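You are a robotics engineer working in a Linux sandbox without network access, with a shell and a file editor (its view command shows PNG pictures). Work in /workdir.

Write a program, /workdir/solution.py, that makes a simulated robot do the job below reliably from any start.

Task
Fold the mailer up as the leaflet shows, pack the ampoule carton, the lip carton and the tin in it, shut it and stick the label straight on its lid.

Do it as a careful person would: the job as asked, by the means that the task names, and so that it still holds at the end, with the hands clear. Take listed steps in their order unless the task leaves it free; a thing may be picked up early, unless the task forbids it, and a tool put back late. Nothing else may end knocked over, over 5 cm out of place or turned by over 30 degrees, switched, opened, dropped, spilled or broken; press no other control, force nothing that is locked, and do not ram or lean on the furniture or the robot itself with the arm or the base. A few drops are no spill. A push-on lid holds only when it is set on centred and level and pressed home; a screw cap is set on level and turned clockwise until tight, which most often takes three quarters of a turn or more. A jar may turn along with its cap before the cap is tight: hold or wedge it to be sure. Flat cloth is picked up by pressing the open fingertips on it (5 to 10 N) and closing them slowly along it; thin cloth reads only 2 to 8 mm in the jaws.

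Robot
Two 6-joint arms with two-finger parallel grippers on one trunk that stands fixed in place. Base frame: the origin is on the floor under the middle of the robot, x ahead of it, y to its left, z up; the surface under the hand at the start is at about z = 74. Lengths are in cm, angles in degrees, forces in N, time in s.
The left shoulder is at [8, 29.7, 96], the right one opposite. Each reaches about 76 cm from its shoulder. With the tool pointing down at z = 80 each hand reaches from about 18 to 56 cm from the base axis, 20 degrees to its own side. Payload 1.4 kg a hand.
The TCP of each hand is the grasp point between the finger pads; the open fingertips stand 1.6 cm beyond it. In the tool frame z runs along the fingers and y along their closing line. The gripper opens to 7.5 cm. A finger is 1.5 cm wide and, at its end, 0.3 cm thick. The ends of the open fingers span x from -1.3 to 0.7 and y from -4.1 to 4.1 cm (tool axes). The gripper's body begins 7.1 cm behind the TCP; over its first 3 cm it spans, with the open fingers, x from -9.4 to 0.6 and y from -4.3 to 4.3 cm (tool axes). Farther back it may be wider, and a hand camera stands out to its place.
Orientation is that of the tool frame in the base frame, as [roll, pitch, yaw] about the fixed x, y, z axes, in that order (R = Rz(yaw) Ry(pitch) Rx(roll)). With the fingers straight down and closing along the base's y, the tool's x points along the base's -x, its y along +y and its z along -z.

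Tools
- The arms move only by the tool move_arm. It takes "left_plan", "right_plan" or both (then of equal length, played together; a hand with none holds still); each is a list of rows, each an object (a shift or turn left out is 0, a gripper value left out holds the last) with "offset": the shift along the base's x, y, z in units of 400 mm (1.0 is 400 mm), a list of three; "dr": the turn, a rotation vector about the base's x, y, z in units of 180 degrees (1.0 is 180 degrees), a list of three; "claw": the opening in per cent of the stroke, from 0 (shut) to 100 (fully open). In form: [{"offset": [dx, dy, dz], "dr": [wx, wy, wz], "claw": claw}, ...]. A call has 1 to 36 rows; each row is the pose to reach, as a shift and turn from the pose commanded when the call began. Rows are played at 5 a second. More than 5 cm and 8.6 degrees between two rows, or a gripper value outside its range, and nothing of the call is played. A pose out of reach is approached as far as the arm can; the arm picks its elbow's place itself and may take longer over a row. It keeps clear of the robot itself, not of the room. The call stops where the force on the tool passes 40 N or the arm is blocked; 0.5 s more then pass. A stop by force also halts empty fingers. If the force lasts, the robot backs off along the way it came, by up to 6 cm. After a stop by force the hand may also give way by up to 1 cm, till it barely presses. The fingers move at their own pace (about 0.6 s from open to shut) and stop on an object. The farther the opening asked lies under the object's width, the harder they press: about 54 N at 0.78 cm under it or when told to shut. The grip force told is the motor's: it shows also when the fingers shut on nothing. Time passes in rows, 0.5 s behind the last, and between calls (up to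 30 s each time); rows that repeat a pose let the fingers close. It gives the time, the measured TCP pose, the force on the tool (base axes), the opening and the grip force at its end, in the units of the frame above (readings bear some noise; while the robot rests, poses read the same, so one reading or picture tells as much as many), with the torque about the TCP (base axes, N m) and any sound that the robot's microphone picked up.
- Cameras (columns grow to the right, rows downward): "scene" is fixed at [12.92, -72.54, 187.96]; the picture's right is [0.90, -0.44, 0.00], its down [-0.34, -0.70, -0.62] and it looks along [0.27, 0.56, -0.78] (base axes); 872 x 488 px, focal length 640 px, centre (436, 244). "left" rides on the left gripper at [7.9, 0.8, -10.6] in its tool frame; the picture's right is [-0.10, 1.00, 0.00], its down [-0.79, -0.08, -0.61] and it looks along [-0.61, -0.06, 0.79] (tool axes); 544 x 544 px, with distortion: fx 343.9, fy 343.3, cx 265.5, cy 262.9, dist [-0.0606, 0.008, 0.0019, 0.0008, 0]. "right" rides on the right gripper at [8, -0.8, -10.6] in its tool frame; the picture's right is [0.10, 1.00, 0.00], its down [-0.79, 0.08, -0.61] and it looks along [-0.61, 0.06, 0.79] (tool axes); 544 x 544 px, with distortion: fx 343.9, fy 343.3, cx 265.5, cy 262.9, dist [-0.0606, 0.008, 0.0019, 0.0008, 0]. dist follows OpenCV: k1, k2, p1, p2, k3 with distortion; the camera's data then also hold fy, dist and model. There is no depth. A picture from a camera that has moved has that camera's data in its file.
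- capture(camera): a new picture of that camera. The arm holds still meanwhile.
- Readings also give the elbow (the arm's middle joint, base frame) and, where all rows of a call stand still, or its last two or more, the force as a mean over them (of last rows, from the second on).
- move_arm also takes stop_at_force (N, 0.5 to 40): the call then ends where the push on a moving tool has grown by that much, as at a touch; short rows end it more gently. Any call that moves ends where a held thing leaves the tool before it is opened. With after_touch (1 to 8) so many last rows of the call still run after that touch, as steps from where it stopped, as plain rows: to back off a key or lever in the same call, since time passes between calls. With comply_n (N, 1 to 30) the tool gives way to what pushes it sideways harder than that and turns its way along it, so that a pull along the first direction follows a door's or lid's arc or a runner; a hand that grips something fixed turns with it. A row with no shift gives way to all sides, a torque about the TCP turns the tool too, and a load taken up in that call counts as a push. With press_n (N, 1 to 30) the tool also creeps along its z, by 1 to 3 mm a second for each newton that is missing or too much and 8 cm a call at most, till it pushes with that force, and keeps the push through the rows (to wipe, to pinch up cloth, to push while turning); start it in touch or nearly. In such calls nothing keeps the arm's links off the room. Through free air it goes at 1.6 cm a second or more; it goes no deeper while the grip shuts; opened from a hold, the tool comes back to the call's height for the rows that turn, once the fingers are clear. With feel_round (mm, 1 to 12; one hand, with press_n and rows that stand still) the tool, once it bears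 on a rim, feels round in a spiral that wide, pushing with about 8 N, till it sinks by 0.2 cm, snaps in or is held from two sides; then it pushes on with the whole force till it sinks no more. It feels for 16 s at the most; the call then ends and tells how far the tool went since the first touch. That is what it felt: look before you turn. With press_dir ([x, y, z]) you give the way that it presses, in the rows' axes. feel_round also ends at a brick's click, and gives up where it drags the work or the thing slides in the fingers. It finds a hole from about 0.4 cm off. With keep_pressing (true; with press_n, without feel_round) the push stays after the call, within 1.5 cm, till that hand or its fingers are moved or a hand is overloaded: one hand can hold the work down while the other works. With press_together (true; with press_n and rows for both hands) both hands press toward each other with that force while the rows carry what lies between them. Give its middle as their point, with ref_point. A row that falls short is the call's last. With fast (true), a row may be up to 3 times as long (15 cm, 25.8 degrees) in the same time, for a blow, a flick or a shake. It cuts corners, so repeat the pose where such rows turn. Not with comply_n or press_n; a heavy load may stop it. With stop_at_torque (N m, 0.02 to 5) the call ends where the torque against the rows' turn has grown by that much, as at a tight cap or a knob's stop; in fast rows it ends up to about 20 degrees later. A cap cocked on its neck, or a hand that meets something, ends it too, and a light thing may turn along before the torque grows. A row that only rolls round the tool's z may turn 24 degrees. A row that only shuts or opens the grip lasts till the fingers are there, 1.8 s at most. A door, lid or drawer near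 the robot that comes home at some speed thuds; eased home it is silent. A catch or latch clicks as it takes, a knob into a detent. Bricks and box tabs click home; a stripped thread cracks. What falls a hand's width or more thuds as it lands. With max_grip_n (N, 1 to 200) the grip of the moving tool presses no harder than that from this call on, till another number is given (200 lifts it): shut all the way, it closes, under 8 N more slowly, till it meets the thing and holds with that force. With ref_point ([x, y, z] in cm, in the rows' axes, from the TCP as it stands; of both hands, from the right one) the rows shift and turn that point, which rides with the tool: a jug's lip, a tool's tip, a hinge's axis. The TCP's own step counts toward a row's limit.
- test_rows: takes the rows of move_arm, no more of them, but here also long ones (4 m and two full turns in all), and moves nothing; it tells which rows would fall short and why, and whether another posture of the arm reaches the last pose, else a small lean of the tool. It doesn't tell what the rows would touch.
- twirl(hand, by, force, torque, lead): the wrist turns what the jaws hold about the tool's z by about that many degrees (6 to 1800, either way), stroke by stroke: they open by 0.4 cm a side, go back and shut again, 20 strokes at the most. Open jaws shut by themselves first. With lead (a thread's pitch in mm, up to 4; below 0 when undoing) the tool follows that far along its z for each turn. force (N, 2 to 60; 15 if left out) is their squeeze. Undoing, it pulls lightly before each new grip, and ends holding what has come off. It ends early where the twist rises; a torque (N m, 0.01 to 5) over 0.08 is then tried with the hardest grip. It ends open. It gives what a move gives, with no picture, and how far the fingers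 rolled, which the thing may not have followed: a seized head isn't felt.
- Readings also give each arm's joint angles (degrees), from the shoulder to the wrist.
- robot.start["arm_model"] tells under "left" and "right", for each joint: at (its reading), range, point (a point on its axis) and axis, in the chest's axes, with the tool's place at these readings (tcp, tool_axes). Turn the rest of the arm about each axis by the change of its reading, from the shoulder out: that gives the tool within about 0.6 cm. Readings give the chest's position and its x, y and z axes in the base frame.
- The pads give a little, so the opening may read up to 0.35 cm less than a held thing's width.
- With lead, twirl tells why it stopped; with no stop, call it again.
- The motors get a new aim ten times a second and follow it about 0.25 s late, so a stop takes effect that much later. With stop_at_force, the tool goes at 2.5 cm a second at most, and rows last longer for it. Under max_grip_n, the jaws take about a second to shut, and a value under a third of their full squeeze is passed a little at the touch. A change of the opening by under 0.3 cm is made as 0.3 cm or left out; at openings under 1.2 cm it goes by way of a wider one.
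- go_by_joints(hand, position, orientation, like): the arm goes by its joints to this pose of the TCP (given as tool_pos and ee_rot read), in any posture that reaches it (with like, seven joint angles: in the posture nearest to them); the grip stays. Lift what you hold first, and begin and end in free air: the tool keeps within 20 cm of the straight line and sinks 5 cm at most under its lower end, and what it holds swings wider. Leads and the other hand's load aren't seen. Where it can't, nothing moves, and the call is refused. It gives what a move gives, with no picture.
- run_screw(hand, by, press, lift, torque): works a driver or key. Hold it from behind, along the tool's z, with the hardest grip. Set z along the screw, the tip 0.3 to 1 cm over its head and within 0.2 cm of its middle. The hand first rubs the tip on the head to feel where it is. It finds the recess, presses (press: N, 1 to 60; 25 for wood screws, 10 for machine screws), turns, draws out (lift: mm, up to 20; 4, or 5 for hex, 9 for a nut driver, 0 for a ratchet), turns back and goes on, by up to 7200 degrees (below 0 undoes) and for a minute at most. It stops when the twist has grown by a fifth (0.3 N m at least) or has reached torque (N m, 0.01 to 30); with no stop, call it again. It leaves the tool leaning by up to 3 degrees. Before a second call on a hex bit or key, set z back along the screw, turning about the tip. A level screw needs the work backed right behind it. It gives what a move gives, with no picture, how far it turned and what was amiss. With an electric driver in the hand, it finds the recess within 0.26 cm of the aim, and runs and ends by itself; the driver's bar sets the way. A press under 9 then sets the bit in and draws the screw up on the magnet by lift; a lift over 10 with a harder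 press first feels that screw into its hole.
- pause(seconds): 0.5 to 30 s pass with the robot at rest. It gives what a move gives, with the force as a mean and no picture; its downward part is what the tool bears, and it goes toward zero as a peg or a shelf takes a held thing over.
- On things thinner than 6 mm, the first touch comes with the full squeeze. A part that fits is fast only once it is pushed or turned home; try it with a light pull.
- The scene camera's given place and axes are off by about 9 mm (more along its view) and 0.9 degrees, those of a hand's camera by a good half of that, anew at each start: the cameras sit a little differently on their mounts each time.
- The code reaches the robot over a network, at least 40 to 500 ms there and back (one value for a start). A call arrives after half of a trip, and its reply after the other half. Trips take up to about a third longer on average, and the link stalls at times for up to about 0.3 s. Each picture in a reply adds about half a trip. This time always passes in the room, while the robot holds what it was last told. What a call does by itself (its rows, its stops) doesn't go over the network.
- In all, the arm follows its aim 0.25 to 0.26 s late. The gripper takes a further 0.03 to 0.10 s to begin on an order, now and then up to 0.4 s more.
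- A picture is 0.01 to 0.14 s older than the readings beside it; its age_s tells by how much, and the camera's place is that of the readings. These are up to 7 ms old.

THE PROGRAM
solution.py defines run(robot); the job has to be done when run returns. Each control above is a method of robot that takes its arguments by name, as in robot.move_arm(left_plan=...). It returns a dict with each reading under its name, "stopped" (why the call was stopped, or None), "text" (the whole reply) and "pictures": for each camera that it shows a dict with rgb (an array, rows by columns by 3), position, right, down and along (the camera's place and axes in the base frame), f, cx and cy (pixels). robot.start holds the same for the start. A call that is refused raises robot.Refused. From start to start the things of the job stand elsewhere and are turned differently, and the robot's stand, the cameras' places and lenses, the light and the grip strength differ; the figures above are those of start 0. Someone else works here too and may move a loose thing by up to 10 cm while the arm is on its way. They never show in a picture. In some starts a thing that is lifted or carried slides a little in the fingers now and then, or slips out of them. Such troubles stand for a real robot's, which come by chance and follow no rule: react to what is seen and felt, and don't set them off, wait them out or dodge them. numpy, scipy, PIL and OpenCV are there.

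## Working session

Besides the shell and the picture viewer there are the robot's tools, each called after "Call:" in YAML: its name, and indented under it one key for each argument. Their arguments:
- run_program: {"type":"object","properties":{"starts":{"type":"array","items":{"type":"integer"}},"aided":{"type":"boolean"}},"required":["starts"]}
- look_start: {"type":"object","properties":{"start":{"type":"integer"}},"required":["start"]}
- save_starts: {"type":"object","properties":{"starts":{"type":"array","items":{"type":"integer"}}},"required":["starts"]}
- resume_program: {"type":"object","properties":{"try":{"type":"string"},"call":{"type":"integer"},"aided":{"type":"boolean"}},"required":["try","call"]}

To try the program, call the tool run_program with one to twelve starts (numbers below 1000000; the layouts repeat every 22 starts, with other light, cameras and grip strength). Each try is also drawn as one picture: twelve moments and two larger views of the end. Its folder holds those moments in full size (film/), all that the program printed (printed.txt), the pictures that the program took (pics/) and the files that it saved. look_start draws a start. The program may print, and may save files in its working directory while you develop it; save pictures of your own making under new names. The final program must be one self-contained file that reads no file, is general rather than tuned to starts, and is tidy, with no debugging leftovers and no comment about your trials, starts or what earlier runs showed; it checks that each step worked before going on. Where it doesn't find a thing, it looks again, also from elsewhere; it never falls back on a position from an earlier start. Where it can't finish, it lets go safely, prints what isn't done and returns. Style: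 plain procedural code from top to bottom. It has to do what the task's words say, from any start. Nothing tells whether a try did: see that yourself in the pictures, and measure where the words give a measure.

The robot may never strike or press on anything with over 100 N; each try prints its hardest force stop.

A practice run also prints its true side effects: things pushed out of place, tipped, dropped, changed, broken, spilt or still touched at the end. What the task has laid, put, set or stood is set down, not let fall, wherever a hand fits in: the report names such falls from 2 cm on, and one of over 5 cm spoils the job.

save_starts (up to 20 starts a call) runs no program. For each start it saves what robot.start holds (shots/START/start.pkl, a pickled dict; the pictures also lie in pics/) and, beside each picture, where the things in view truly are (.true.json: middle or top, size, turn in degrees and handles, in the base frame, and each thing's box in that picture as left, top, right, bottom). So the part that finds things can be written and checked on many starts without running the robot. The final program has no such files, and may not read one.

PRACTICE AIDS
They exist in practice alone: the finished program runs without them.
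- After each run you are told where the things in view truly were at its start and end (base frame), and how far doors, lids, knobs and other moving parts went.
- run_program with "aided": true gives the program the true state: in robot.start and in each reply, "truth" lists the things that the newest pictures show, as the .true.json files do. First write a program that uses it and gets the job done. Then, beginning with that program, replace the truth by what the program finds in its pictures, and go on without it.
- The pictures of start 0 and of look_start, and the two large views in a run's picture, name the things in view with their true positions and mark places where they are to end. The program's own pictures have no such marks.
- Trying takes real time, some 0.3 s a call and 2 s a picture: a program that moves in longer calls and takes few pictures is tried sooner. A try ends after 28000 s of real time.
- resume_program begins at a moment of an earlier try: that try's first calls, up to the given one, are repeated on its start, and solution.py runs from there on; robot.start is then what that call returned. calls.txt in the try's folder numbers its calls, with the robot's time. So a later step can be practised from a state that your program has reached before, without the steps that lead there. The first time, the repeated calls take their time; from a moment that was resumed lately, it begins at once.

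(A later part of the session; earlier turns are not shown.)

```bash
cd /workdir && cat src/20_mailer.py
```

```text
# ---------------------------------------------------------------- the mailer

CARD = 0.3
FLOOR_U, FLOOR_V, WALL = 10.33, 5.65, 6.8
EAR_U, TOP_U, INNER_U, FLAP_U = 10.0, 17.12, 17.8, 24.32
LID_V, TUCK_V, WING_U = 12.45, 23.38, 9.25
EAR = np.array([(EAR_U, 6.03), (15.1, 6.03), (15.1, 10.75), (12.7, 12.1), (EAR_U, 12.2)])
WING = np.array([(WING_U, 12.72), (10.2, 12.85), (11.4, 13.35), (13.05, 14.7), (15.02, 17.3), (15.02, 20.7), (WING_U, 22.85)])
NOTCH = np.array([(-1.15, 0), (-0.95, 0.55), (-0.55, 0.92), (0, 1.05), (0.55, 0.92), (0.95, 0.55), (1.15, 0)]) - (0, LID_V)
TAB = np.array([(FLAP_U, 1.85), (FLAP_U + 0.25, 2.2), (FLAP_U + 0.25, 3.65), (FLAP_U, 4.0)])

# A panel: the one it hangs on, a point of its hinge, the way it runs from there, and its flat outline.
Panel = namedtuple('Panel', 'parent hinge runs outline')


def rectangle(u0, u1, v0, v1):
    return np.array([(u0, v0), (u1, v0), (u1, v1), (u0, v1)])


def blank_panels():
    panels = {
        'floor': Panel(None, (0, 0), Y, rectangle(-FLOOR_U, FLOOR_U, -FLOOR_V, FLOOR_V)),
        'front wall': Panel('floor', (0, -FLOOR_V), -Y, np.vstack([rectangle(EAR_U, -EAR_U, -FLOOR_V, -LID_V)[[3, 0, 1, 2]], NOTCH])),
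        'back wall': Panel('floor', (0, FLOOR_V), Y, rectangle(-EAR_U, EAR_U, FLOOR_V, LID_V)),
        'lid': Panel('back wall', (0, LID_V), Y, rectangle(-WING_U, WING_U, LID_V, TUCK_V)),
        'tuck flap': Panel('lid', (0, TUCK_V), Y, np.array([(-8.75, TUCK_V), (8.75, TUCK_V), (8.75, 27.5), (8.2, 28.9),
                                                           (6.8, 29.5), (-6.8, 29.5), (-8.2, 28.9), (-8.75, 27.5)]))}
    for side, s in OUTWARD.items():
        for name, parent, hinge, outline in (
                ('front ear', 'front wall', EAR_U, EAR * (1, -1)),
                ('back ear', 'back wall', EAR_U, EAR),
                ('wing', 'lid', WING_U, WING),
                ('outer wall', 'floor', FLOOR_U, rectangle(FLOOR_U, TOP_U, -FLOOR_V, FLOOR_V)),
                ('wall top', side + ' outer wall', TOP_U, rectangle(TOP_U, INNER_U, -5.35, 5.35)),
                ('inner wall', side + ' wall top', INNER_U,
                 np.array([(INNER_U, -5.3), (FLAP_U, -5), *TAB[::-1] * (1, -1), *TAB, (FLAP_U, 5), (INNER_U, 5.3)]))):
            panels[f'{side} {name}'] = Panel(parent, (s * hinge, 0), s * X, outline * (s, 1))
    return panels


PANELS = blank_panels()
SLOTS = [rectangle(9.42, 9.88, 1.77, 4.12) * signs for signs in product((-1, 1), (-1, 1))]


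def panel_frames(folds):
    """For each panel the turn and shift that take its flat outline to its place on the mailer."""
    frames = {None: (np.eye(3), CARD / 2 * Z)}
    for name, panel in PANELS.items():
        R, t = frames[panel.parent]
        fold, hinge = about(np.cross(panel.runs, Z), folds.get(name, 0.0)), np.array([*panel.hinge, 0])
        frames[name] = R @ fold, t + R @ (hinge - fold @ hinge)
    return frames


def grid_in(outline, step):
    low, high = outline.min(0), outline.max(0)
    axes = [np.linspace(a, b, int(np.ceil((b - a) / step)) + 1) for a, b in zip(low, high)]
    contour = outline.astype(np.float32)
    return np.array([p for p in product(*axes) if cv2.pointPolygonTest(contour, p, True) > -0.2])


def along_outline(outline, step):
    return np.vstack([np.linspace(a, b, int(np.ceil(length(b - a) / step)), endpoint=False)
                      for a, b in zip(outline, np.roll(outline, -1, 0))])


PANEL_POINTS = {name: grid_in(panel.outline, 1.3) for name, panel in PANELS.items()}
BLANK_OUTLINE = np.pad(np.vstack([along_outline(panel.outline, 3) for panel in PANELS.values()]), ((0, 0), (0, 1)))


def placed(pose, points):
    """Points of a thing's own frame in the base frame, for its pose (x, y, yaw) on the table."""
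    return np.asarray(points) @ about(Z, pose[2]).T + (pose[0], pose[1], TABLE)


def mailer_points(folds, without=()):
    frames = panel_frames(folds)
    return placed(S.mailer, np.vstack([points @ frames[name][0][:, :2].T + frames[name][1]
                                       for name, points in PANEL_POINTS.items() if name not in without]))


def edge_height(name):
    R, t = panel_frames(S.folds)[name]
    return (PANEL_POINTS[name] @ R[:, :2].T + t)[:, 2].max()


def tool(lean=0, forward=0, yaw=0, spin=0):
    """Tool axes on the mailer. At zero the fingers point down and close along u, with the camera in front.

    The hand leans out to its own side and the fingers point forward; a spin of 90 puts the camera outside.
    """
    return about(Z, -yaw) @ about(Y, lean) @ about(X, forward) @ about(Z, spin + 90) @ TOOL_DOWN


def at(hand, place, R, gap=0.0, push=(0, 0, 0), finger=None, pose=None):
    """A waypoint on the mailer, mirrored for the left hand.

    With finger (a direction), it is the tip of the finger on that side that comes to the place.
    """
    place = np.array(place, float)
    if finger is not None:
        place -= np.sign(R[:, 1] @ finger) * gap / 2 * R[:, 1]
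    pose = S.mailer if pose is None else pose
    to_base = about(Z, pose[2]) @ np.diag([OUTWARD[hand], 1, 1])
    return Way(placed(pose, np.zeros(3)) + to_base @ place, to_base @ R @ np.diag([1, OUTWARD[hand], 1]), to_base @ np.array(push, float), gap)


def dip(R):
    """How far the lowest corner of the shut fingers lies under the middle of their tips."""
    return 0.5 * abs(R[2, 0]) + 0.3 * abs(R[2, 1])


def tip_on_mailer(hand):
    offset = as_true(hand, reading(hand)).p - placed(S.mailer, np.zeros(3))
    return offset @ about(Z, S.mailer[2]) * (OUTWARD[hand], 1, 1)


# ---------------------------------------------------------------- choosing postures and routes

CLUTTER_TOP, FEEDER_TOP = 1.5, 7.5
SIZES = {'feeder': (12, 11.8), 'label': (8, 11)}


def obstacles(without=(), sweeps=()):
    """Points of all that stands on the table, with the mailer also in the given further states of folding."""
    clouds = [mailer_points({**S.folds, **folds}, without) for folds in ({}, *sweeps)]
    for name, (width, depth) in SIZES.items():
        if name in S.places and name not in without:
            top = grid_in(rectangle(-width / 2, width / 2, -depth / 2, depth / 2), 1.5)
            clouds += [placed(S.places[name], np.c_[top, np.full(len(top), z)]) for z in np.arange(FEEDER_TOP + 0.3, 4, -1.5)]
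    if 'clutter' not in without:
        clouds.append(S.clutter + CLUTTER_TOP * Z)
    points = np.vstack([*clouds, shoulder('left') - 50 * X])
    return cKDTree(points[points[:, 2] > TABLE + 0.9])


def swept(hand, ways):
    """The balls that the arm fills along these waypoints, as it stands and as it is commanded."""
    dense = filled({hand: list(ways)}, 3, 10)[hand]
    q, commanded = loaded_joints(hand, dense)
    gaps, strain = [w.gap for w in dense], length((commanded - q)[:, 3:] * (1.4, 1, 0.5)).max()
    centres, radii = arm_balls(hand, q, gaps, S.error[hand])
    q, centres = np.vstack([q, commanded]), np.vstack([centres, arm_balls(hand, commanded, gaps, NO_ERROR)[0]])
    trees = {radius: cKDTree(centres[:, radii == radius].reshape(-1, 3)) for radius in np.unique(radii)}
    return SimpleNamespace(q=q, centres=centres, radii=radii, real=len(dense), strain=strain, trees=trees)


def room_for(arm, cloud, other):
    """For each step, the least room between an arm and the table, the things on it, the robot's body and the other arm."""
    centres = arm.centres[:arm.real]
    rooms = [(cloud.query(centres, distance_upper_bound=9)[0] - arm.radii).min(1),
             (centres[..., 2] - TABLE - arm.radii)[:, :len(ARM_BALLS)].min(1)]
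    ahead, above = arm.centres[:, 5:, 0] - BEAM[0], arm.centres[:, 5:, 2] - BEAM[1]
    own = [np.hypot(np.maximum(ahead, 0), np.maximum(above, 0)) + np.minimum(np.maximum(ahead, above), 0) - arm.radii[5:],
           length(abs(arm.centres[:, 12:, :2]) - shoulder('left')[:2]) - SHOULDER_RADIUS - arm.radii[12:]]
    for radius, tree in other.trees.items() if other else ():
        own.append(tree.query(arm.centres, distance_upper_bound=radius + 10)[0] - arm.radii - radius - 1)
    return np.concatenate([*rooms, np.hstack(own).min(1) - min(S.wariness, 2.4)]).reshape(-1, arm.real).min(0)


def trouble(hand, ways, cloud, other):
    """A cost that grows as the waypoints near the joints' limits, a stretched arm, a strained wrist or a collision."""
    arm = swept(hand, ways)
    margin = limit_margin(arm.q)
    if margin < 1:
        return 1000 - margin
    room = room_for(arm, cloud, other).min()
    return (max(7 - margin, 0) + 0.1 * max(55 - arm.q[:, 2].min(), 0) + 0.3 * max(arm.strain - 9, 0) + 5 * max(arm.strain - 16, 0)
            + 4 * max(1.5 - room, 0) + 30 * max(0.3 - room, 0))


def standing(hand):
    return swept(hand, [S.aim[hand]])


def choose(hand, make, cloud, other, **choices):
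    """The arguments for make whose waypoints are the least trouble. Of each choice the first is liked best."""
    ranked = sorted(product(*(enumerate(values) for values in choices.values())), key=lambda c: sum(k for k, _ in c))
    best, least = None, np.inf
    for combination in ranked:
        cost = 0.5 * sum(k for k, _ in combination)
        if cost >= least:
            break
        arguments = dict(zip(choices, (value for _, value in combination)))
        cost += trouble(hand, make(**arguments), cloud, other)
        if cost < least:
            best, least = arguments, cost
    if least >= 1000:
        raise Failed(f'the {hand} hand finds no posture for its work')
    return best


def by_joints(hand, nodes):
    """Waypoints that lead from node to node evenly in all joints."""
    q = joints_of(hand, nodes, S.error[hand])
    ways = []
    for k, node in enumerate(nodes[1:]):
        if 0 in (k, len(nodes) - 2 - k) and length(node.p - nodes[k].p) == 0:
            continue
        count = steps_between(nodes[k], node, 3, 6)
        inner = tip_poses(hand, np.linspace(q[k], q[k + 1], count + 1), S.error[hand])
        gaps = np.linspace(nodes[k].gap, node.gap, count + 1)
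        ways += [Way(p, R, np.zeros(3), gap) for p, R, gap in zip(*inner, gaps)][1:-1] + [node]
    return ways


def parked(hand, gap):
    return Way(np.array([31, -27.0 * OUTWARD[hand], TABLE + 20]), TOOL_DOWN, np.zeros(3), gap)


def travel(hand, goal, **options):
    """Goes through free air by the most direct route that keeps clear."""
    here = shifted(S.aim[hand], 0)
    cloud, other, out = obstacles(), standing(OTHER[hand]), -OUTWARD[hand] * Y
    detours = [0 * Z, 5 * Z, 5 * out + 2 * Z, 3 * Z - 6 * X, 11 * Z, 7 * out + 3 * Z - 8 * X, 9 * Z - 7 * X, 12 * out + 6 * Z - 4 * X]
    best, least = None, np.inf
    for first, last in sorted(product(detours, detours), key=lambda pair: length(np.array(pair)).sum()):
        cost = 0.15 * (length(first) + length(last))
        if cost >= least:
            break
        ways = by_joints(hand, [here, shifted(here, first), shifted(goal, last), goal])
        arm = swept(hand, [here, *ways])
        if limit_margin(arm.q) > -2:
            room = room_for(arm, cloud, other)
            cost += (np.maximum(3 - room, 0) ** 2).sum() + 30 * max(0.5 - room.min(), 0) + max(3 - limit_margin(arm.q), 0)
            if cost < least:
                best, least = ways, cost
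    if best is None:
        raise Failed(f'the {hand} hand finds no way to its work')
    stroke(hand, best, cm=4, degrees=8, **options)
    true_up(hand)


def park(hand):
    travel(hand, parked(hand, S.aim[hand].gap))


def arrive(goals):
    """Brings both hands to their goals, the one first that the other is less in the way of."""
    cloud = obstacles()
    costs = {hand: trouble(hand, [goal], cloud, standing(OTHER[hand])) for hand, goal in goals.items()}
    order = sorted(goals, key=costs.get)
    if costs[order[0]] > 6:
        park(order[1])
    for hand in order:
        travel(hand, goals[hand])
```

```bash
cd /workdir && cat src/30_vision.py
```

```text
# ---------------------------------------------------------------- pictures

# The table's colour, as the logarithms of red and of blue over green.
WOOD = np.array([0.15, -0.37])
FINGER_END = np.array([(-1.2, 0, -0.95), (-0.6, 0, 0), (0.5, 0, 0), (0.5, 0.3, 0), (0.5, 0.62, -1.3)])


def smoothed(image, sigma):
    return cv2.GaussianBlur(image, (0, 0), sigma)


def disc(radius):
    return cv2.getStructuringElement(cv2.MORPH_ELLIPSE, (2 * radius + 1,) * 2)


def view_of(hand, data):
    """A hand camera's picture without distortion, with its pixels sorted by colour."""
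    given, wanted = (np.array([[data['f'], 0, data['cx']], [0, fy, data['cy']], [0, 0, 1]]) for fy in (data['fy'], data['f']))
    rgb = smoothed(cv2.undistort(data['rgb'], given, np.array(data['dist']), None, wanted).astype(np.float32), 1.2) + 2
    view = SimpleNamespace(hand=hand, rgb=rgb, bright=rgb.max(2), f=data['f'], centre=np.array([data['cx'], data['cy']]),
                           read={side: reading(side) for side in HANDS}, given=np.array(data['position']),
                           given_axes=Rotation.from_matrix(np.column_stack([data['right'], data['down'], data['along']])).as_matrix())
    lit, chroma = view.bright > 35, np.log(rgb[..., ::2] / rgb[..., 1:2])
    wood = (view.bright > 55) & (length(chroma - WOOD) < 0.2)
    if wood.mean() > 0.1:
        S.cast[hand] = np.median(chroma[wood], 0) - WOOD
    warm, cool = (chroma - S.cast[hand]).transpose(2, 0, 1)
    view.colours = {'card': lit & (warm + cool > 0.15) & (warm > 0.17) & (warm < 0.85),
                    'wood': (view.bright > 45) & (warm + cool < -0.07) & (cool < -0.2) & (warm > 0.05),
                    'white': (view.bright > 90) & (abs(warm) < 0.17) & (abs(cool + 0.04) < 0.18),
                    'ampoule carton': lit & (cool - warm > 0.3) & (cool > 0.12),
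                    'lip carton': lit & (warm > 0.65) & (cool > -0.15),
                    'tin': lit & (warm < -0.12) & (cool < -0.2)}
    place_camera(view)
    add_card_marks(view)
    return view


def place_camera(view):
    """Corrects the camera's given place by all that is known of the arm's error."""
    read = view.read[view.hand]
    view.tips = as_true(view.hand, read)
    turn = view.tips.R @ read.R.T
    view.eye = view.tips.p + turn @ (view.given - read.p) + view.tips.R @ S.mount[view.hand], turn @ view.given_axes


def eye_of(view, error):
    """The camera's place and axes if the fingertips are shifted and turned by this much more."""
    turn = turned(error[3:6])
    return view.tips.p + error[:3] + turn @ (view.eye[0] - view.tips.p), turn @ view.eye[1]


def rays_of(view, eye, pixels):
    return np.c_[(pixels - view.centre) / view.f, np.ones(len(pixels))] @ eye[1].T


def projected(view, eye, points):
    """Pixels and depths."""
    local = (points - eye[0]) @ eye[1]
    return view.centre + view.f * local[:, :2] / np.maximum(local[:, 2:], 0.5), local[:, 2]


def on_level(view, pixels, height):
    rays = rays_of(view, view.eye, pixels)
    return view.eye[0] + rays * (TABLE + height - view.eye[0][2]) / np.minimum(rays[:, 2:], -0.02)


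def in_sight(view, pixels):
    """Which of these pixels lie in the picture and surely do not show the robot."""
    rays = rays_of(view, view.eye, pixels)
    rays /= length(rays)[:, None]
    clear = ((pixels > 3) & (pixels < np.array(view.bright.shape[::-1]) - 4)).all(1)
    for hand, read in view.read.items():
        centres, radii = arm_balls(hand, joints_of(hand, [read]), [read.gap], S.error[hand])
        centres, radii = centres[0] - view.eye[0], radii + (0.55 if hand == view.hand else 1.2)
        apart = length(centres) > radii + 0.3
        clear &= (rays @ centres[apart].T < np.sqrt(length(centres[apart]) ** 2 - radii[apart] ** 2)).all(1)
    return clear


def at_pixels(image, pixels):
    columns, rows = np.clip(np.round(pixels).astype(int), 0, np.array(image.shape[1::-1]) - 1).T
    return image[rows, columns]


def mount_error(view):
    """How far a hand's camera sits from its given place, in tool axes, from the outline of the open fingertips."""
    tips, eye = view.tips, view.eye
    points, normals = [], []
    for side in (-1, 1):
        corners = tips.p + (FINGER_END * (1, side, 1) + side * tips.gap / 2 * Y) @ tips.R.T
        pixels = projected(view, eye, corners)[0]
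        for k in range(len(corners) - 1):
            normal = (pixels[k + 1] - pixels[k])[::-1] * (1, -1)
            points += [*np.linspace(corners[k], corners[k + 1], 8)[1:-1]]
            normals += [normal / length(normal) * np.sign(normal @ (pixels[k] - pixels.mean(0)))] * 6
    shade, best = np.log(view.bright), np.zeros(3)
    for step in (0.09, 0.02):
        shifts = best + step * np.array([*product(range(-14, 15), range(-14, 15), range(-16, 17, 2))]) @ eye[1].T
        pixels = projected(view, eye, (points - shifts[:, None]).reshape(-1, 3))[0].reshape(len(shifts), -1, 2)
        outer, inner = (cv2.remap(shade, np.float32(pixels + side * np.array(normals)), None, cv2.INTER_LINEAR) for side in (2, -2))
        contrast = np.minimum((np.exp(outer - inner) - 1) / (np.exp(outer - inner) + 1), 0.9)
        best, found = shifts[contrast.mean(1).argmax()], contrast[contrast.mean(1).argmax()]
    return S.mount[view.hand] + best @ tips.R if np.percentile(found, 15) > 0.15 else None


def without_print(view):
    """The card in a picture, without the small patches of its colour that lie on white, as on the leaflet."""
    card = view.colours['card']
    count, labels = cv2.connectedComponents(card.astype(np.uint8))
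    around = cv2.dilate(labels.astype(np.float32), disc(5)).astype(int)
    area, white, wood = (np.bincount(around[mask], minlength=count) for mask in (card, view.colours['white'], view.colours['wood']))
    return card & ((white <= wood) | (area > 0.3 * area.max()))[labels]


def add_card_marks(view):
    """Adds the card's edges (pixels and outward normals) and a grid of pixels that show card or bare table."""
    pink = smoothed(view.rgb @ np.float32([1, -2, 1]), 0.8)
    scale = 125 / np.maximum(cv2.dilate(pink, disc(4)), 14)
    slopes = [cv2.Sobel(pink, cv2.CV_32F, *order) * scale for order in ((1, 0), (0, 1))]
    pixels = np.argwhere(cv2.Canny(*(slope.astype(np.int16) for slope in slopes), 60, 110, L2gradient=True))[::2, ::-1].astype(float)
    normals = -np.column_stack([at_pixels(slope, pixels) for slope in slopes])
    normals /= length(normals)[:, None]
    card = without_print(view)
    keep = at_pixels(card, pixels - 2 * normals) & at_pixels(card, pixels - 4 * normals) & in_sight(view, pixels)
    pixels, normals = pixels[keep], normals[keep]
    both = at_pixels(card, pixels + 3 * normals) & at_pixels(card, pixels + 6 * normals)
    view.edges, view.normals = np.vstack([pixels, pixels[both]]), np.vstack([normals, -normals[both]])
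    grid = np.mgrid[4:card.shape[1]:8, 4:card.shape[0]:8].reshape(2, -1).T.astype(float)
    grid = grid[(at_pixels(card, grid) | at_pixels(view.colours['wood'], grid)) & in_sight(view, grid)]
    view.grid, view.on_card = grid, at_pixels(card, grid)


# ---------------------------------------------------------------- fitting the mailer to a picture

NAMES = list(PANELS)
CELL, CORNER = 0.05, np.array([-26, -14])


def flat_map():
    """The flat blank as a map that holds the number of the panel at each place, or -1."""
    image = np.full((900, 1040), -1, np.int16)
    for number, outline in [*enumerate(panel.outline for panel in PANELS.values()), *((-1, slot) for slot in SLOTS)]:
        cv2.fillPoly(image, [np.round(8 * (outline - CORNER) / CELL).astype(np.int32)], number, shift=3)
    return image


FLAT_MAP = flat_map()


def panel_at(points):
    return at_pixels(FLAT_MAP, (points - CORNER) / CELL)


def rim_samples():
    """Points round the panels: panel, place, direction along the rim, and the panel beyond if it is a hinge."""
    rows = []
    for outline in [panel.outline for panel in PANELS.values()] + SLOTS:
        for a, b in zip(outline, np.roll(outline, -1, 0)):
            count = int(np.ceil(length(b - a) / 0.3))
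            points = a + np.outer((np.arange(count) + 0.5) / count, b - a)
            for along in ((b - a) / length(b - a), (a - b) / length(b - a)):
                left = 0.09 * np.array([-along[1], along[0]])
                rows += [(inside, *p, *along, beyond) for p, inside, beyond in zip(points, panel_at(points + left), panel_at(points - left))
                         if inside >= 0 and inside != beyond]
    rows = np.unique(np.round(rows, 3), axis=0)
    return SimpleNamespace(panel=rows[:, 0].astype(int), place=rows[:, 1:3], along=rows[:, 3:5], beyond=rows[:, 5].astype(int))


def hangs_on(name, root):
    return name == root or name is not None and hangs_on(PANELS[name].parent, root)


RIM = rim_samples()
CARRIED_BY = np.array([[hangs_on(name, root) for root in NAMES[1:]] for name in NAMES])
HINGES = np.array([[(*panel.hinge, 0), np.cross(panel.runs, Z)] for panel in PANELS.values()])


def posed(state, origin):
    """The panels' axes and origins, and the camera's place in each panel's frame. A state is the camera's error, the pose and the folds."""
    frames = panel_frames(dict(zip(NAMES[1:], state[9:])))
    axes = about(Z, state[8]) @ np.array([frames[name][0] for name in NAMES])
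    origins = placed(state[6:9], [frames[name][1] for name in NAMES])
    return axes, origins, np.einsum('pij,pi->pj', axes, origin - origins)


def first_hit(axes, seen_from, rays):
    """After how many of its lengths each ray meets the card."""
    local = rays @ axes
    rise = np.where(abs(local[..., 2]) < 1e-6, 1e-6, local[..., 2])
    reach = (np.sign(seen_from[:, 2:]) * CARD / 2 - seen_from[:, 2:]) / rise
    met = panel_at((seen_from[:, None, :2] + reach[..., None] * local[..., :2]).reshape(-1, 2)).reshape(reach.shape)
    return np.where((met == np.arange(len(NAMES))[:, None]) & (reach > 0), reach, np.inf).min(0)


def visible_rim(view, state):
    """The edges that the camera should see: pixels, outward normals, and how far they move outward with the state."""
    eye = eye_of(view, state)
    axes, origins, seen_from = posed(state, eye[0])
    face = np.sign(seen_from[:, 2])
    points = np.einsum('nij,nj->ni', axes[RIM.panel], np.c_[RIM.place, face[RIM.panel] * CARD / 2]) + origins[RIM.panel]
    pixels, depth = projected(view, eye, points)
    fold = state[8 + np.maximum(RIM.panel, RIM.beyond)]
    keep = (RIM.beyond < 0) | (abs(fold) > 25) & ((face[RIM.panel] * fold < 0) | (face[RIM.beyond] * fold < 0))
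    keep &= (depth > 1.5) & (abs(pixels - view.centre) < 1.15 * view.centre).all(1)
    keep[keep] = first_hit(axes, seen_from, points[keep] - eye[0]) > 1 - 0.4 / depth[keep]
    points, pixels, depth, panel = points[keep], pixels[keep], depth[keep], RIM.panel[keep]
    outward = face[panel, None] * np.cross(np.einsum('nij,nj->ni', axes[panel, :, :2], RIM.along[keep]), eye[0] - points)
    normals = outward @ eye[1][:, :2]
    slope = outward * (view.f / depth / length(normals))[:, None]

    def turning(pivots):
        return np.radians(np.cross(points - pivots, slope))
    hinge_points, hinge_axes = np.einsum('pij,pkj->kpi', axes, HINGES)[:, 1:]
    folding = np.einsum('pni,pi->np', turning((hinge_points + origins[1:])[:, None]), hinge_axes) * CARRIED_BY[panel]
    moves = np.c_[-slope, -turning(view.tips.p + state[:3]), slope[:, :2], turning(origins[0])[:, 2], folding]
    return pixels, normals / length(normals)[:, None], moves


def matched(view, state, scale):
    """For each edge in the picture: how far it lies outside its partner on the model, its weight, and the partner's moves."""
    pixels, normals, moves = visible_rim(view, state)
    if len(pixels) == 0 or len(view.edges) == 0:
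        return np.zeros(0), np.zeros(0), np.zeros((0, len(state)))
    reach = 2.5 * scale + 6
    distance, partner = cKDTree(np.c_[pixels, reach * normals]).query(np.c_[view.edges, reach * view.normals])
    misses = ((view.edges - pixels[partner]) * normals[partner]).sum(1)
    return misses, 1 / (1 + (misses / scale) ** 2 + (distance / reach) ** 4) ** 2, moves[partner]


def stray_share(view, state):
    """The card that is seen outside the model and the table that is seen inside it, as a share of the card seen."""
    eye = eye_of(view, state)
    axes, _, seen_from = posed(state, eye[0])
    covered = np.isfinite(first_hit(axes, seen_from, rays_of(view, eye, view.grid)))
    return (covered != view.on_card).sum() / max(view.on_card.sum(), 1)


def fitted(view, start, doubt, scales=(32, 32, 22, 16, 11, 8, 6, 4, 3, 2, 2)):
    """Moves the model's edges onto the picture's, from coarse to fine. Doubts are covariances."""
    state, held = start.copy(), np.linalg.inv(doubt)
    for scale in scales:
        misses, weights, moves = matched(view, state, scale)
        pull = moves.T * weights / (3 * scale) ** 2
        information = pull @ moves + held
        state += np.linalg.solve(information, pull @ misses + held @ (start - state))
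    share, stray = weights.sum() / max(len(weights), 60), stray_share(view, state)
    return SimpleNamespace(state=state, doubt=np.linalg.inv(information), share=share, stray=stray, merit=share - stray)
```

```bash
cd /workdir && cat src/35_look.py
```

```text
# ---------------------------------------------------------------- following the mailer

# What is estimated together: the errors of both arms and the mailer's pose. S.doubt is its covariance.
PARTS = {'left': slice(0, 12), 'right': slice(12, 24), 'mailer': slice(24, 27)}
ARM_SPREAD = np.array([0.8, 0.8, 1.2, 3.5, 2, 3.5, 1.1, 0.8, 0.5, 0.6, 0.7, 0.4])
POSTURE_SPREAD = np.array([0.1, 0.1, 0.1, 0.22, 0.22, 0.22, 0, 0, 0])
STILL, NUDGED, MOVED = (0.12, 0.12, 0.3), (1, 1, 4), (8, 8, 25)


def picture(hand):
    return view_of(hand, S.robot.capture(camera=hand)['pictures'][hand])


def bearing(view):
    """How the fingertips' error and the mailer's pose depend on what is estimated."""
    q = joints_of(view.hand, [view.read[view.hand]])
    p, R = tip_poses(view.hand, q + 0.01 * np.eye(6), S.error[view.hand])
    slopes = np.zeros((9, len(S.doubt)))
    slopes[:6, PARTS[view.hand]] = np.c_[np.c_[p - view.tips.p, turn_between(view.tips.R, R)].T / 0.01, np.eye(6)]
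    slopes[6:, PARTS['mailer']] = np.eye(3)
    return slopes


def best_fit(view, poses, guesses, spread):
    """Fits the mailer from each of these poses, and then from each guess at a fold."""
    place_camera(view)
    fit = SimpleNamespace(view=view, slopes=bearing(view), all_doubt=S.doubt + np.diag(np.r_[np.zeros(24), spread] ** 2))
    fit.prior = fit.slopes @ fit.all_doubt @ fit.slopes.T + np.diag(POSTURE_SPREAD ** 2)
    doubt = np.diag(np.r_[np.zeros(9), [14 if name in guesses else 3 for name in NAMES[1:]]] ** 2)
    doubt[:9, :9] = fit.prior

    def tried(pose, folds, **options):
        result = fitted(view, np.r_[np.zeros(6), pose, [folds[name] for name in NAMES[1:]]], doubt, **options)
        return result.merit, pose, folds, result
    folds = {**S.folds, **{name: angles[0] for name, angles in guesses.items()}}
    if len(poses) > 3:
        rough = sorted((tried(pose, folds, scales=(45, 32, 22, 14, 9)) for pose in poses), key=lambda t: -t[0])
        poses = [result.state[6:9] for *_, result in rough[:3]]
    best = max((tried(pose, folds) for pose in poses), key=lambda t: t[0])
    for name, angles in guesses.items():
        rival = max([best] + [tried(best[1], {**best[2], name: angle}) for angle in angles[1:]], key=lambda t: t[0])
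        best = rival if rival[0] > best[0] + 0.012 else best
    vars(fit).update(vars(best[3]), pose=best[1], guessed=list(guesses))
    return fit


def learn(fit):
    """Takes a fit over into the estimates, if it explains its picture."""
    if fit.share < 0.3 or fit.stray > 0.2:
        return False
    gain = fit.all_doubt @ fit.slopes.T @ np.linalg.inv(fit.prior)
    change = gain @ (fit.state[:9] - np.r_[np.zeros(6), fit.pose])
    S.doubt = fit.all_doubt - gain @ (fit.prior - fit.doubt[:9, :9]) @ gain.T
    S.mailer = np.r_[fit.state[6:8], wrap(fit.state[8] + 90) - 90]
    for hand in HANDS:
        aim = as_read(hand, S.aim[hand])
        S.error[hand] = S.error[hand] + change[PARTS[hand]]
        S.aim[hand] = as_true(hand, aim)
    for name, angle, variance in zip(NAMES[1:], fit.state[9:], np.diag(fit.doubt)[9:]):
        if name in fit.guessed or variance < 2:
            S.folds[name] = angle
    place_camera(fit.view)
    return True


def look(hand, guesses=None, spread=NUDGED):
    """Takes a picture and brings the mailer's pose and folds up to date.

    Guesses are angles that folds may have; the first holds unless the picture speaks for another.
    """
    view = picture(hand)
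    if not learn(best_fit(view, [S.mailer], guesses or {}, spread)):
        raise Failed('the mailer is not as expected')
    return view


# ---------------------------------------------------------------- finding the other things

# Length, width and height, in the order of packing.
GOODS = {'ampoule carton': (11.5, 5.2, 1.6), 'lip carton': (8.5, 4.6, 1.6), 'tin': (5.6, 5.6, 1.7)}
TRAY_FLOOR = 0.4
LABEL_HALF = np.array([3.0, 4.0])


def block(long, wide, low, high):
    return np.array([*product((-long / 2, long / 2), (-wide / 2, wide / 2), (low, high))])


def outlines(view, mask, least=150, thinnest=1):
    """For each patch of a mask, largest first: its pixels' middle and those points of its outline that are its own."""
    mask = cv2.morphologyEx(cv2.morphologyEx(mask.astype(np.uint8), cv2.MORPH_OPEN, disc(1)), cv2.MORPH_CLOSE, disc(4))
    cv2.drawContours(mask, cv2.findContours(mask, cv2.RETR_EXTERNAL, cv2.CHAIN_APPROX_NONE)[0], -1, 1, cv2.FILLED)
    contours = cv2.findContours(cv2.morphologyEx(mask, cv2.MORPH_OPEN, disc(thinnest)), cv2.RETR_EXTERNAL, cv2.CHAIN_APPROX_NONE)[0]
    patches = [c[:, 0].astype(float) for c in sorted(contours, key=cv2.contourArea, reverse=True) if cv2.contourArea(c) > least]
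    return [(points.mean(0), points[in_sight(view, points)]) for points in patches]


def outside_by(view, corners, pixels):
    """How many pixels each of these lies outside the outline of a convex body."""
    shown = projected(view, view.eye, corners)[0]
    hull = shown[cv2.convexHull(np.float32(shown), returnPoints=False)[:, 0]]
    normals = (np.roll(hull, -1, 0) - hull)[:, ::-1] * (1, -1)
    normals /= np.maximum(length(normals), 1e-9)[:, None]
    return (pixels @ normals.T - (hull * normals).sum(1)).max(1) + 0.5


def fitted_body(view, corners, middle, pixels):
    """The pose on the table of a convex body with this outline, and the share of a whole outline that bears it out."""
    place = on_level(view, middle[None], corners[:, 2].max())[0]

    def misses(pose):
        return outside_by(view, placed(pose, corners), pixels)
    fits = [least_squares(misses, (*place[:2], yaw), x_scale=(1, 1, 10), loss='soft_l1', max_nfev=20) for yaw in (0, 45, 90, 135)]
    pose = least_squares(misses, min(fits, key=lambda fit: fit.cost).x, x_scale=(1, 1, 10), loss='cauchy', max_nfev=20).x
    whole = cv2.arcLength(cv2.convexHull(np.float32(projected(view, view.eye, placed(pose, corners))[0])), True)
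    return pose, ((abs(misses(pose)) < 2.2).sum() - (misses(pose) > 5).sum()) / (0.9 * whole)


def find_label(views):
    """The label is a white rectangle at the feeder's height, with the dark feeder round it. It faces the robot."""
    found = [(0.35, None)]
    inside, around = ([(u, v, FEEDER_TOP) for u, v in spots] for spots in (product((-2, 0, 2), (0, 2, 3)), product((-4.3, 4.3), (1, 3, 5.5))))
    for view in views:
        for middle, pixels in outlines(view, view.colours['white'], 600, 6)[:8]:
            if len(pixels) > 60:
                pose, share = fitted_body(view, block(*2 * LABEL_HALF, FEEDER_TOP - 0.01, FEEDER_TOP), middle, pixels)
                pose[2] = wrap(pose[2] + 90, 180) - 90
                light, dark = (np.median(at_pixels(view.bright, projected(view, view.eye, placed(pose, spots))[0])) for spots in (inside, around))
                if dark < 0.6 * light:
                    found.append((share, pose))
    pose = max(found, key=lambda pair: pair[0])[1]
    if pose is not None:
        S.places.update(label=pose, feeder=np.r_[placed(pose, (0, 4.3, 0))[:2], pose[2]])
    return pose is not None


def body_of(name, level):
    long, wide, high = GOODS[name]
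    if long > wide:
        return block(long, wide, level, level + high)
    return np.array([(*np.multiply(cos_sin(angle), wide / 2), z) for angle in range(0, 360, 15) for z in (level, level + high)])


def find_good(views, name, level=TRAY_FLOOR):
    """The pose of one of the goods, told by its colour, or None."""
    found = [fitted_body(view, body_of(name, level), middle, pixels)
             for view in views for middle, pixels in outlines(view, view.colours[name])[:2] if len(pixels) > 30]
    return max([(None, 0.4), *found], key=lambda pair: pair[1])[0]


# ---------------------------------------------------------------- looking over the table

# The table as a grid of square centimetres.
TABLE_CELLS = np.stack(np.meshgrid(np.arange(10, 100), np.arange(-70, 70), [TABLE]), -1)[:, :, 0]
# Where the hands look from: place of the right hand, and its lean, forward tilt, yaw and spin.
LOOKOUTS = [((33, -33, 26), (0, 6, 0, 0)), ((32, -15, 26), (15, 5, 10, 0)), ((36, -15, 22), (15, 0, 0, 90))]
FURTHER_LOOKOUTS = [((36, -46, 26), (0, 12, 0, 0)), ((36, -22, 30), (-15, 22, 0, 0))]


def map_table(views):
    """Finds the table's front edge, the places where something stands on it, and the room round them."""
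    cells = TABLE_CELLS.reshape(-1, 3)
    free, taken = np.zeros((2, len(cells)))
    for view in views:
        pixels, depth = projected(view, view.eye, cells)
        seen = in_sight(view, pixels) & (depth > 5)
        axes, _, seen_from = posed(np.r_[np.zeros(6), S.mailer, [S.folds[name] for name in NAMES[1:]]], view.eye[0])
        hidden = np.isfinite(first_hit(axes, seen_from, cells - view.eye[0]))
        wood = at_pixels(view.colours['wood'], pixels)
        free += seen & wood
        taken += seen & ~wood & ~hidden
    free, taken = (image.reshape(TABLE_CELLS.shape[:2]) for image in (free, taken))
    ahead = TABLE_CELLS[0, :, 0]
    bare = (free > 0.3 * taken)[25:-25].sum(0) > 0.5 * (free + taken > 0)[25:-25].sum(0)
    S.edge = ahead[bare.argmax()]
    clutter = cv2.morphologyEx(np.uint8((taken > 4 * free) & (ahead > S.edge + 1)), cv2.MORPH_OPEN, np.ones((3, 3), np.uint8))
    S.clutter = TABLE_CELLS[clutter > 0]
    S.room = cv2.distanceTransform(1 - clutter, cv2.DIST_L2, 5) - cv2.distanceTransform(clutter, cv2.DIST_L2, 5) - 0.5 + clutter


def room_at(points):
    return at_pixels(S.room, points[:, :2] - TABLE_CELLS[0, 0, :2])


def search_poses(view):
    """Poses round the middle of the card in a picture, in all turns."""
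    height = mailer_points(S.folds)[:, 2].mean() - TABLE
    points = on_level(view, view.grid[view.on_card], height)
    middle = np.average(points, 0, length(points - view.eye[0]) ** 3)
    own = (mailer_points(S.folds).mean(0) - placed(S.mailer, np.zeros(3))) @ about(Z, S.mailer[2])
    return [np.r_[(middle - about(Z, yaw) @ own)[:2], yaw] for yaw in range(0, 360, 15)]


def look_from(lookouts):
    views = []
    for (x, y, z), posture in lookouts:
        arrive({hand: at(hand, (-y, x, z), tool(*posture), FULL_GAP, pose=(0, 0, -90)) for hand in HANDS})
        views += [picture(hand) for hand in HANDS]
    return views


def find_mailer(views, unsure=()):
    """Searches these views for the mailer, and for the angles of the folds that are unsure. Tells whether it was found."""
    found = False
    for view in sorted(views, key=lambda view: -len(view.edges)):
        place_camera(view)
        if len(view.edges) > 150:
            guesses = {name: (S.folds[name], *range(-30 if 'ear' in name else 0, 121, 30)) for name in unsure}
            fit = best_fit(view, [S.mailer], guesses, STILL if found else MOVED)
            if not found and fit.merit < 0.55:
                fit = max(fit, best_fit(view, search_poses(view), guesses, MOVED), key=lambda fit: fit.merit)
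            found |= learn(fit)
    return found


def survey(unsure=()):
    """Looks over the table from several places. This also tells how far the hands and their cameras are off."""
    views = []
    for lookouts in (LOOKOUTS, FURTHER_LOOKOUTS):
        views += look_from(lookouts)
        for hand in HANDS:
            errors = [error for error in (mount_error(view) for view in views if view.hand == hand) if error is not None]
            S.mount[hand] = np.median(errors, 0) if errors else S.mount[hand]
        found = find_mailer(views, unsure)
        for view in views:
            place_camera(view)
        if found and (not S.label_there or find_label([view for view in views if view.hand == 'right'])):
            map_table(views)
            return views
    raise Failed('the label is not to be seen' if found else 'the mailer is not to be seen')
```

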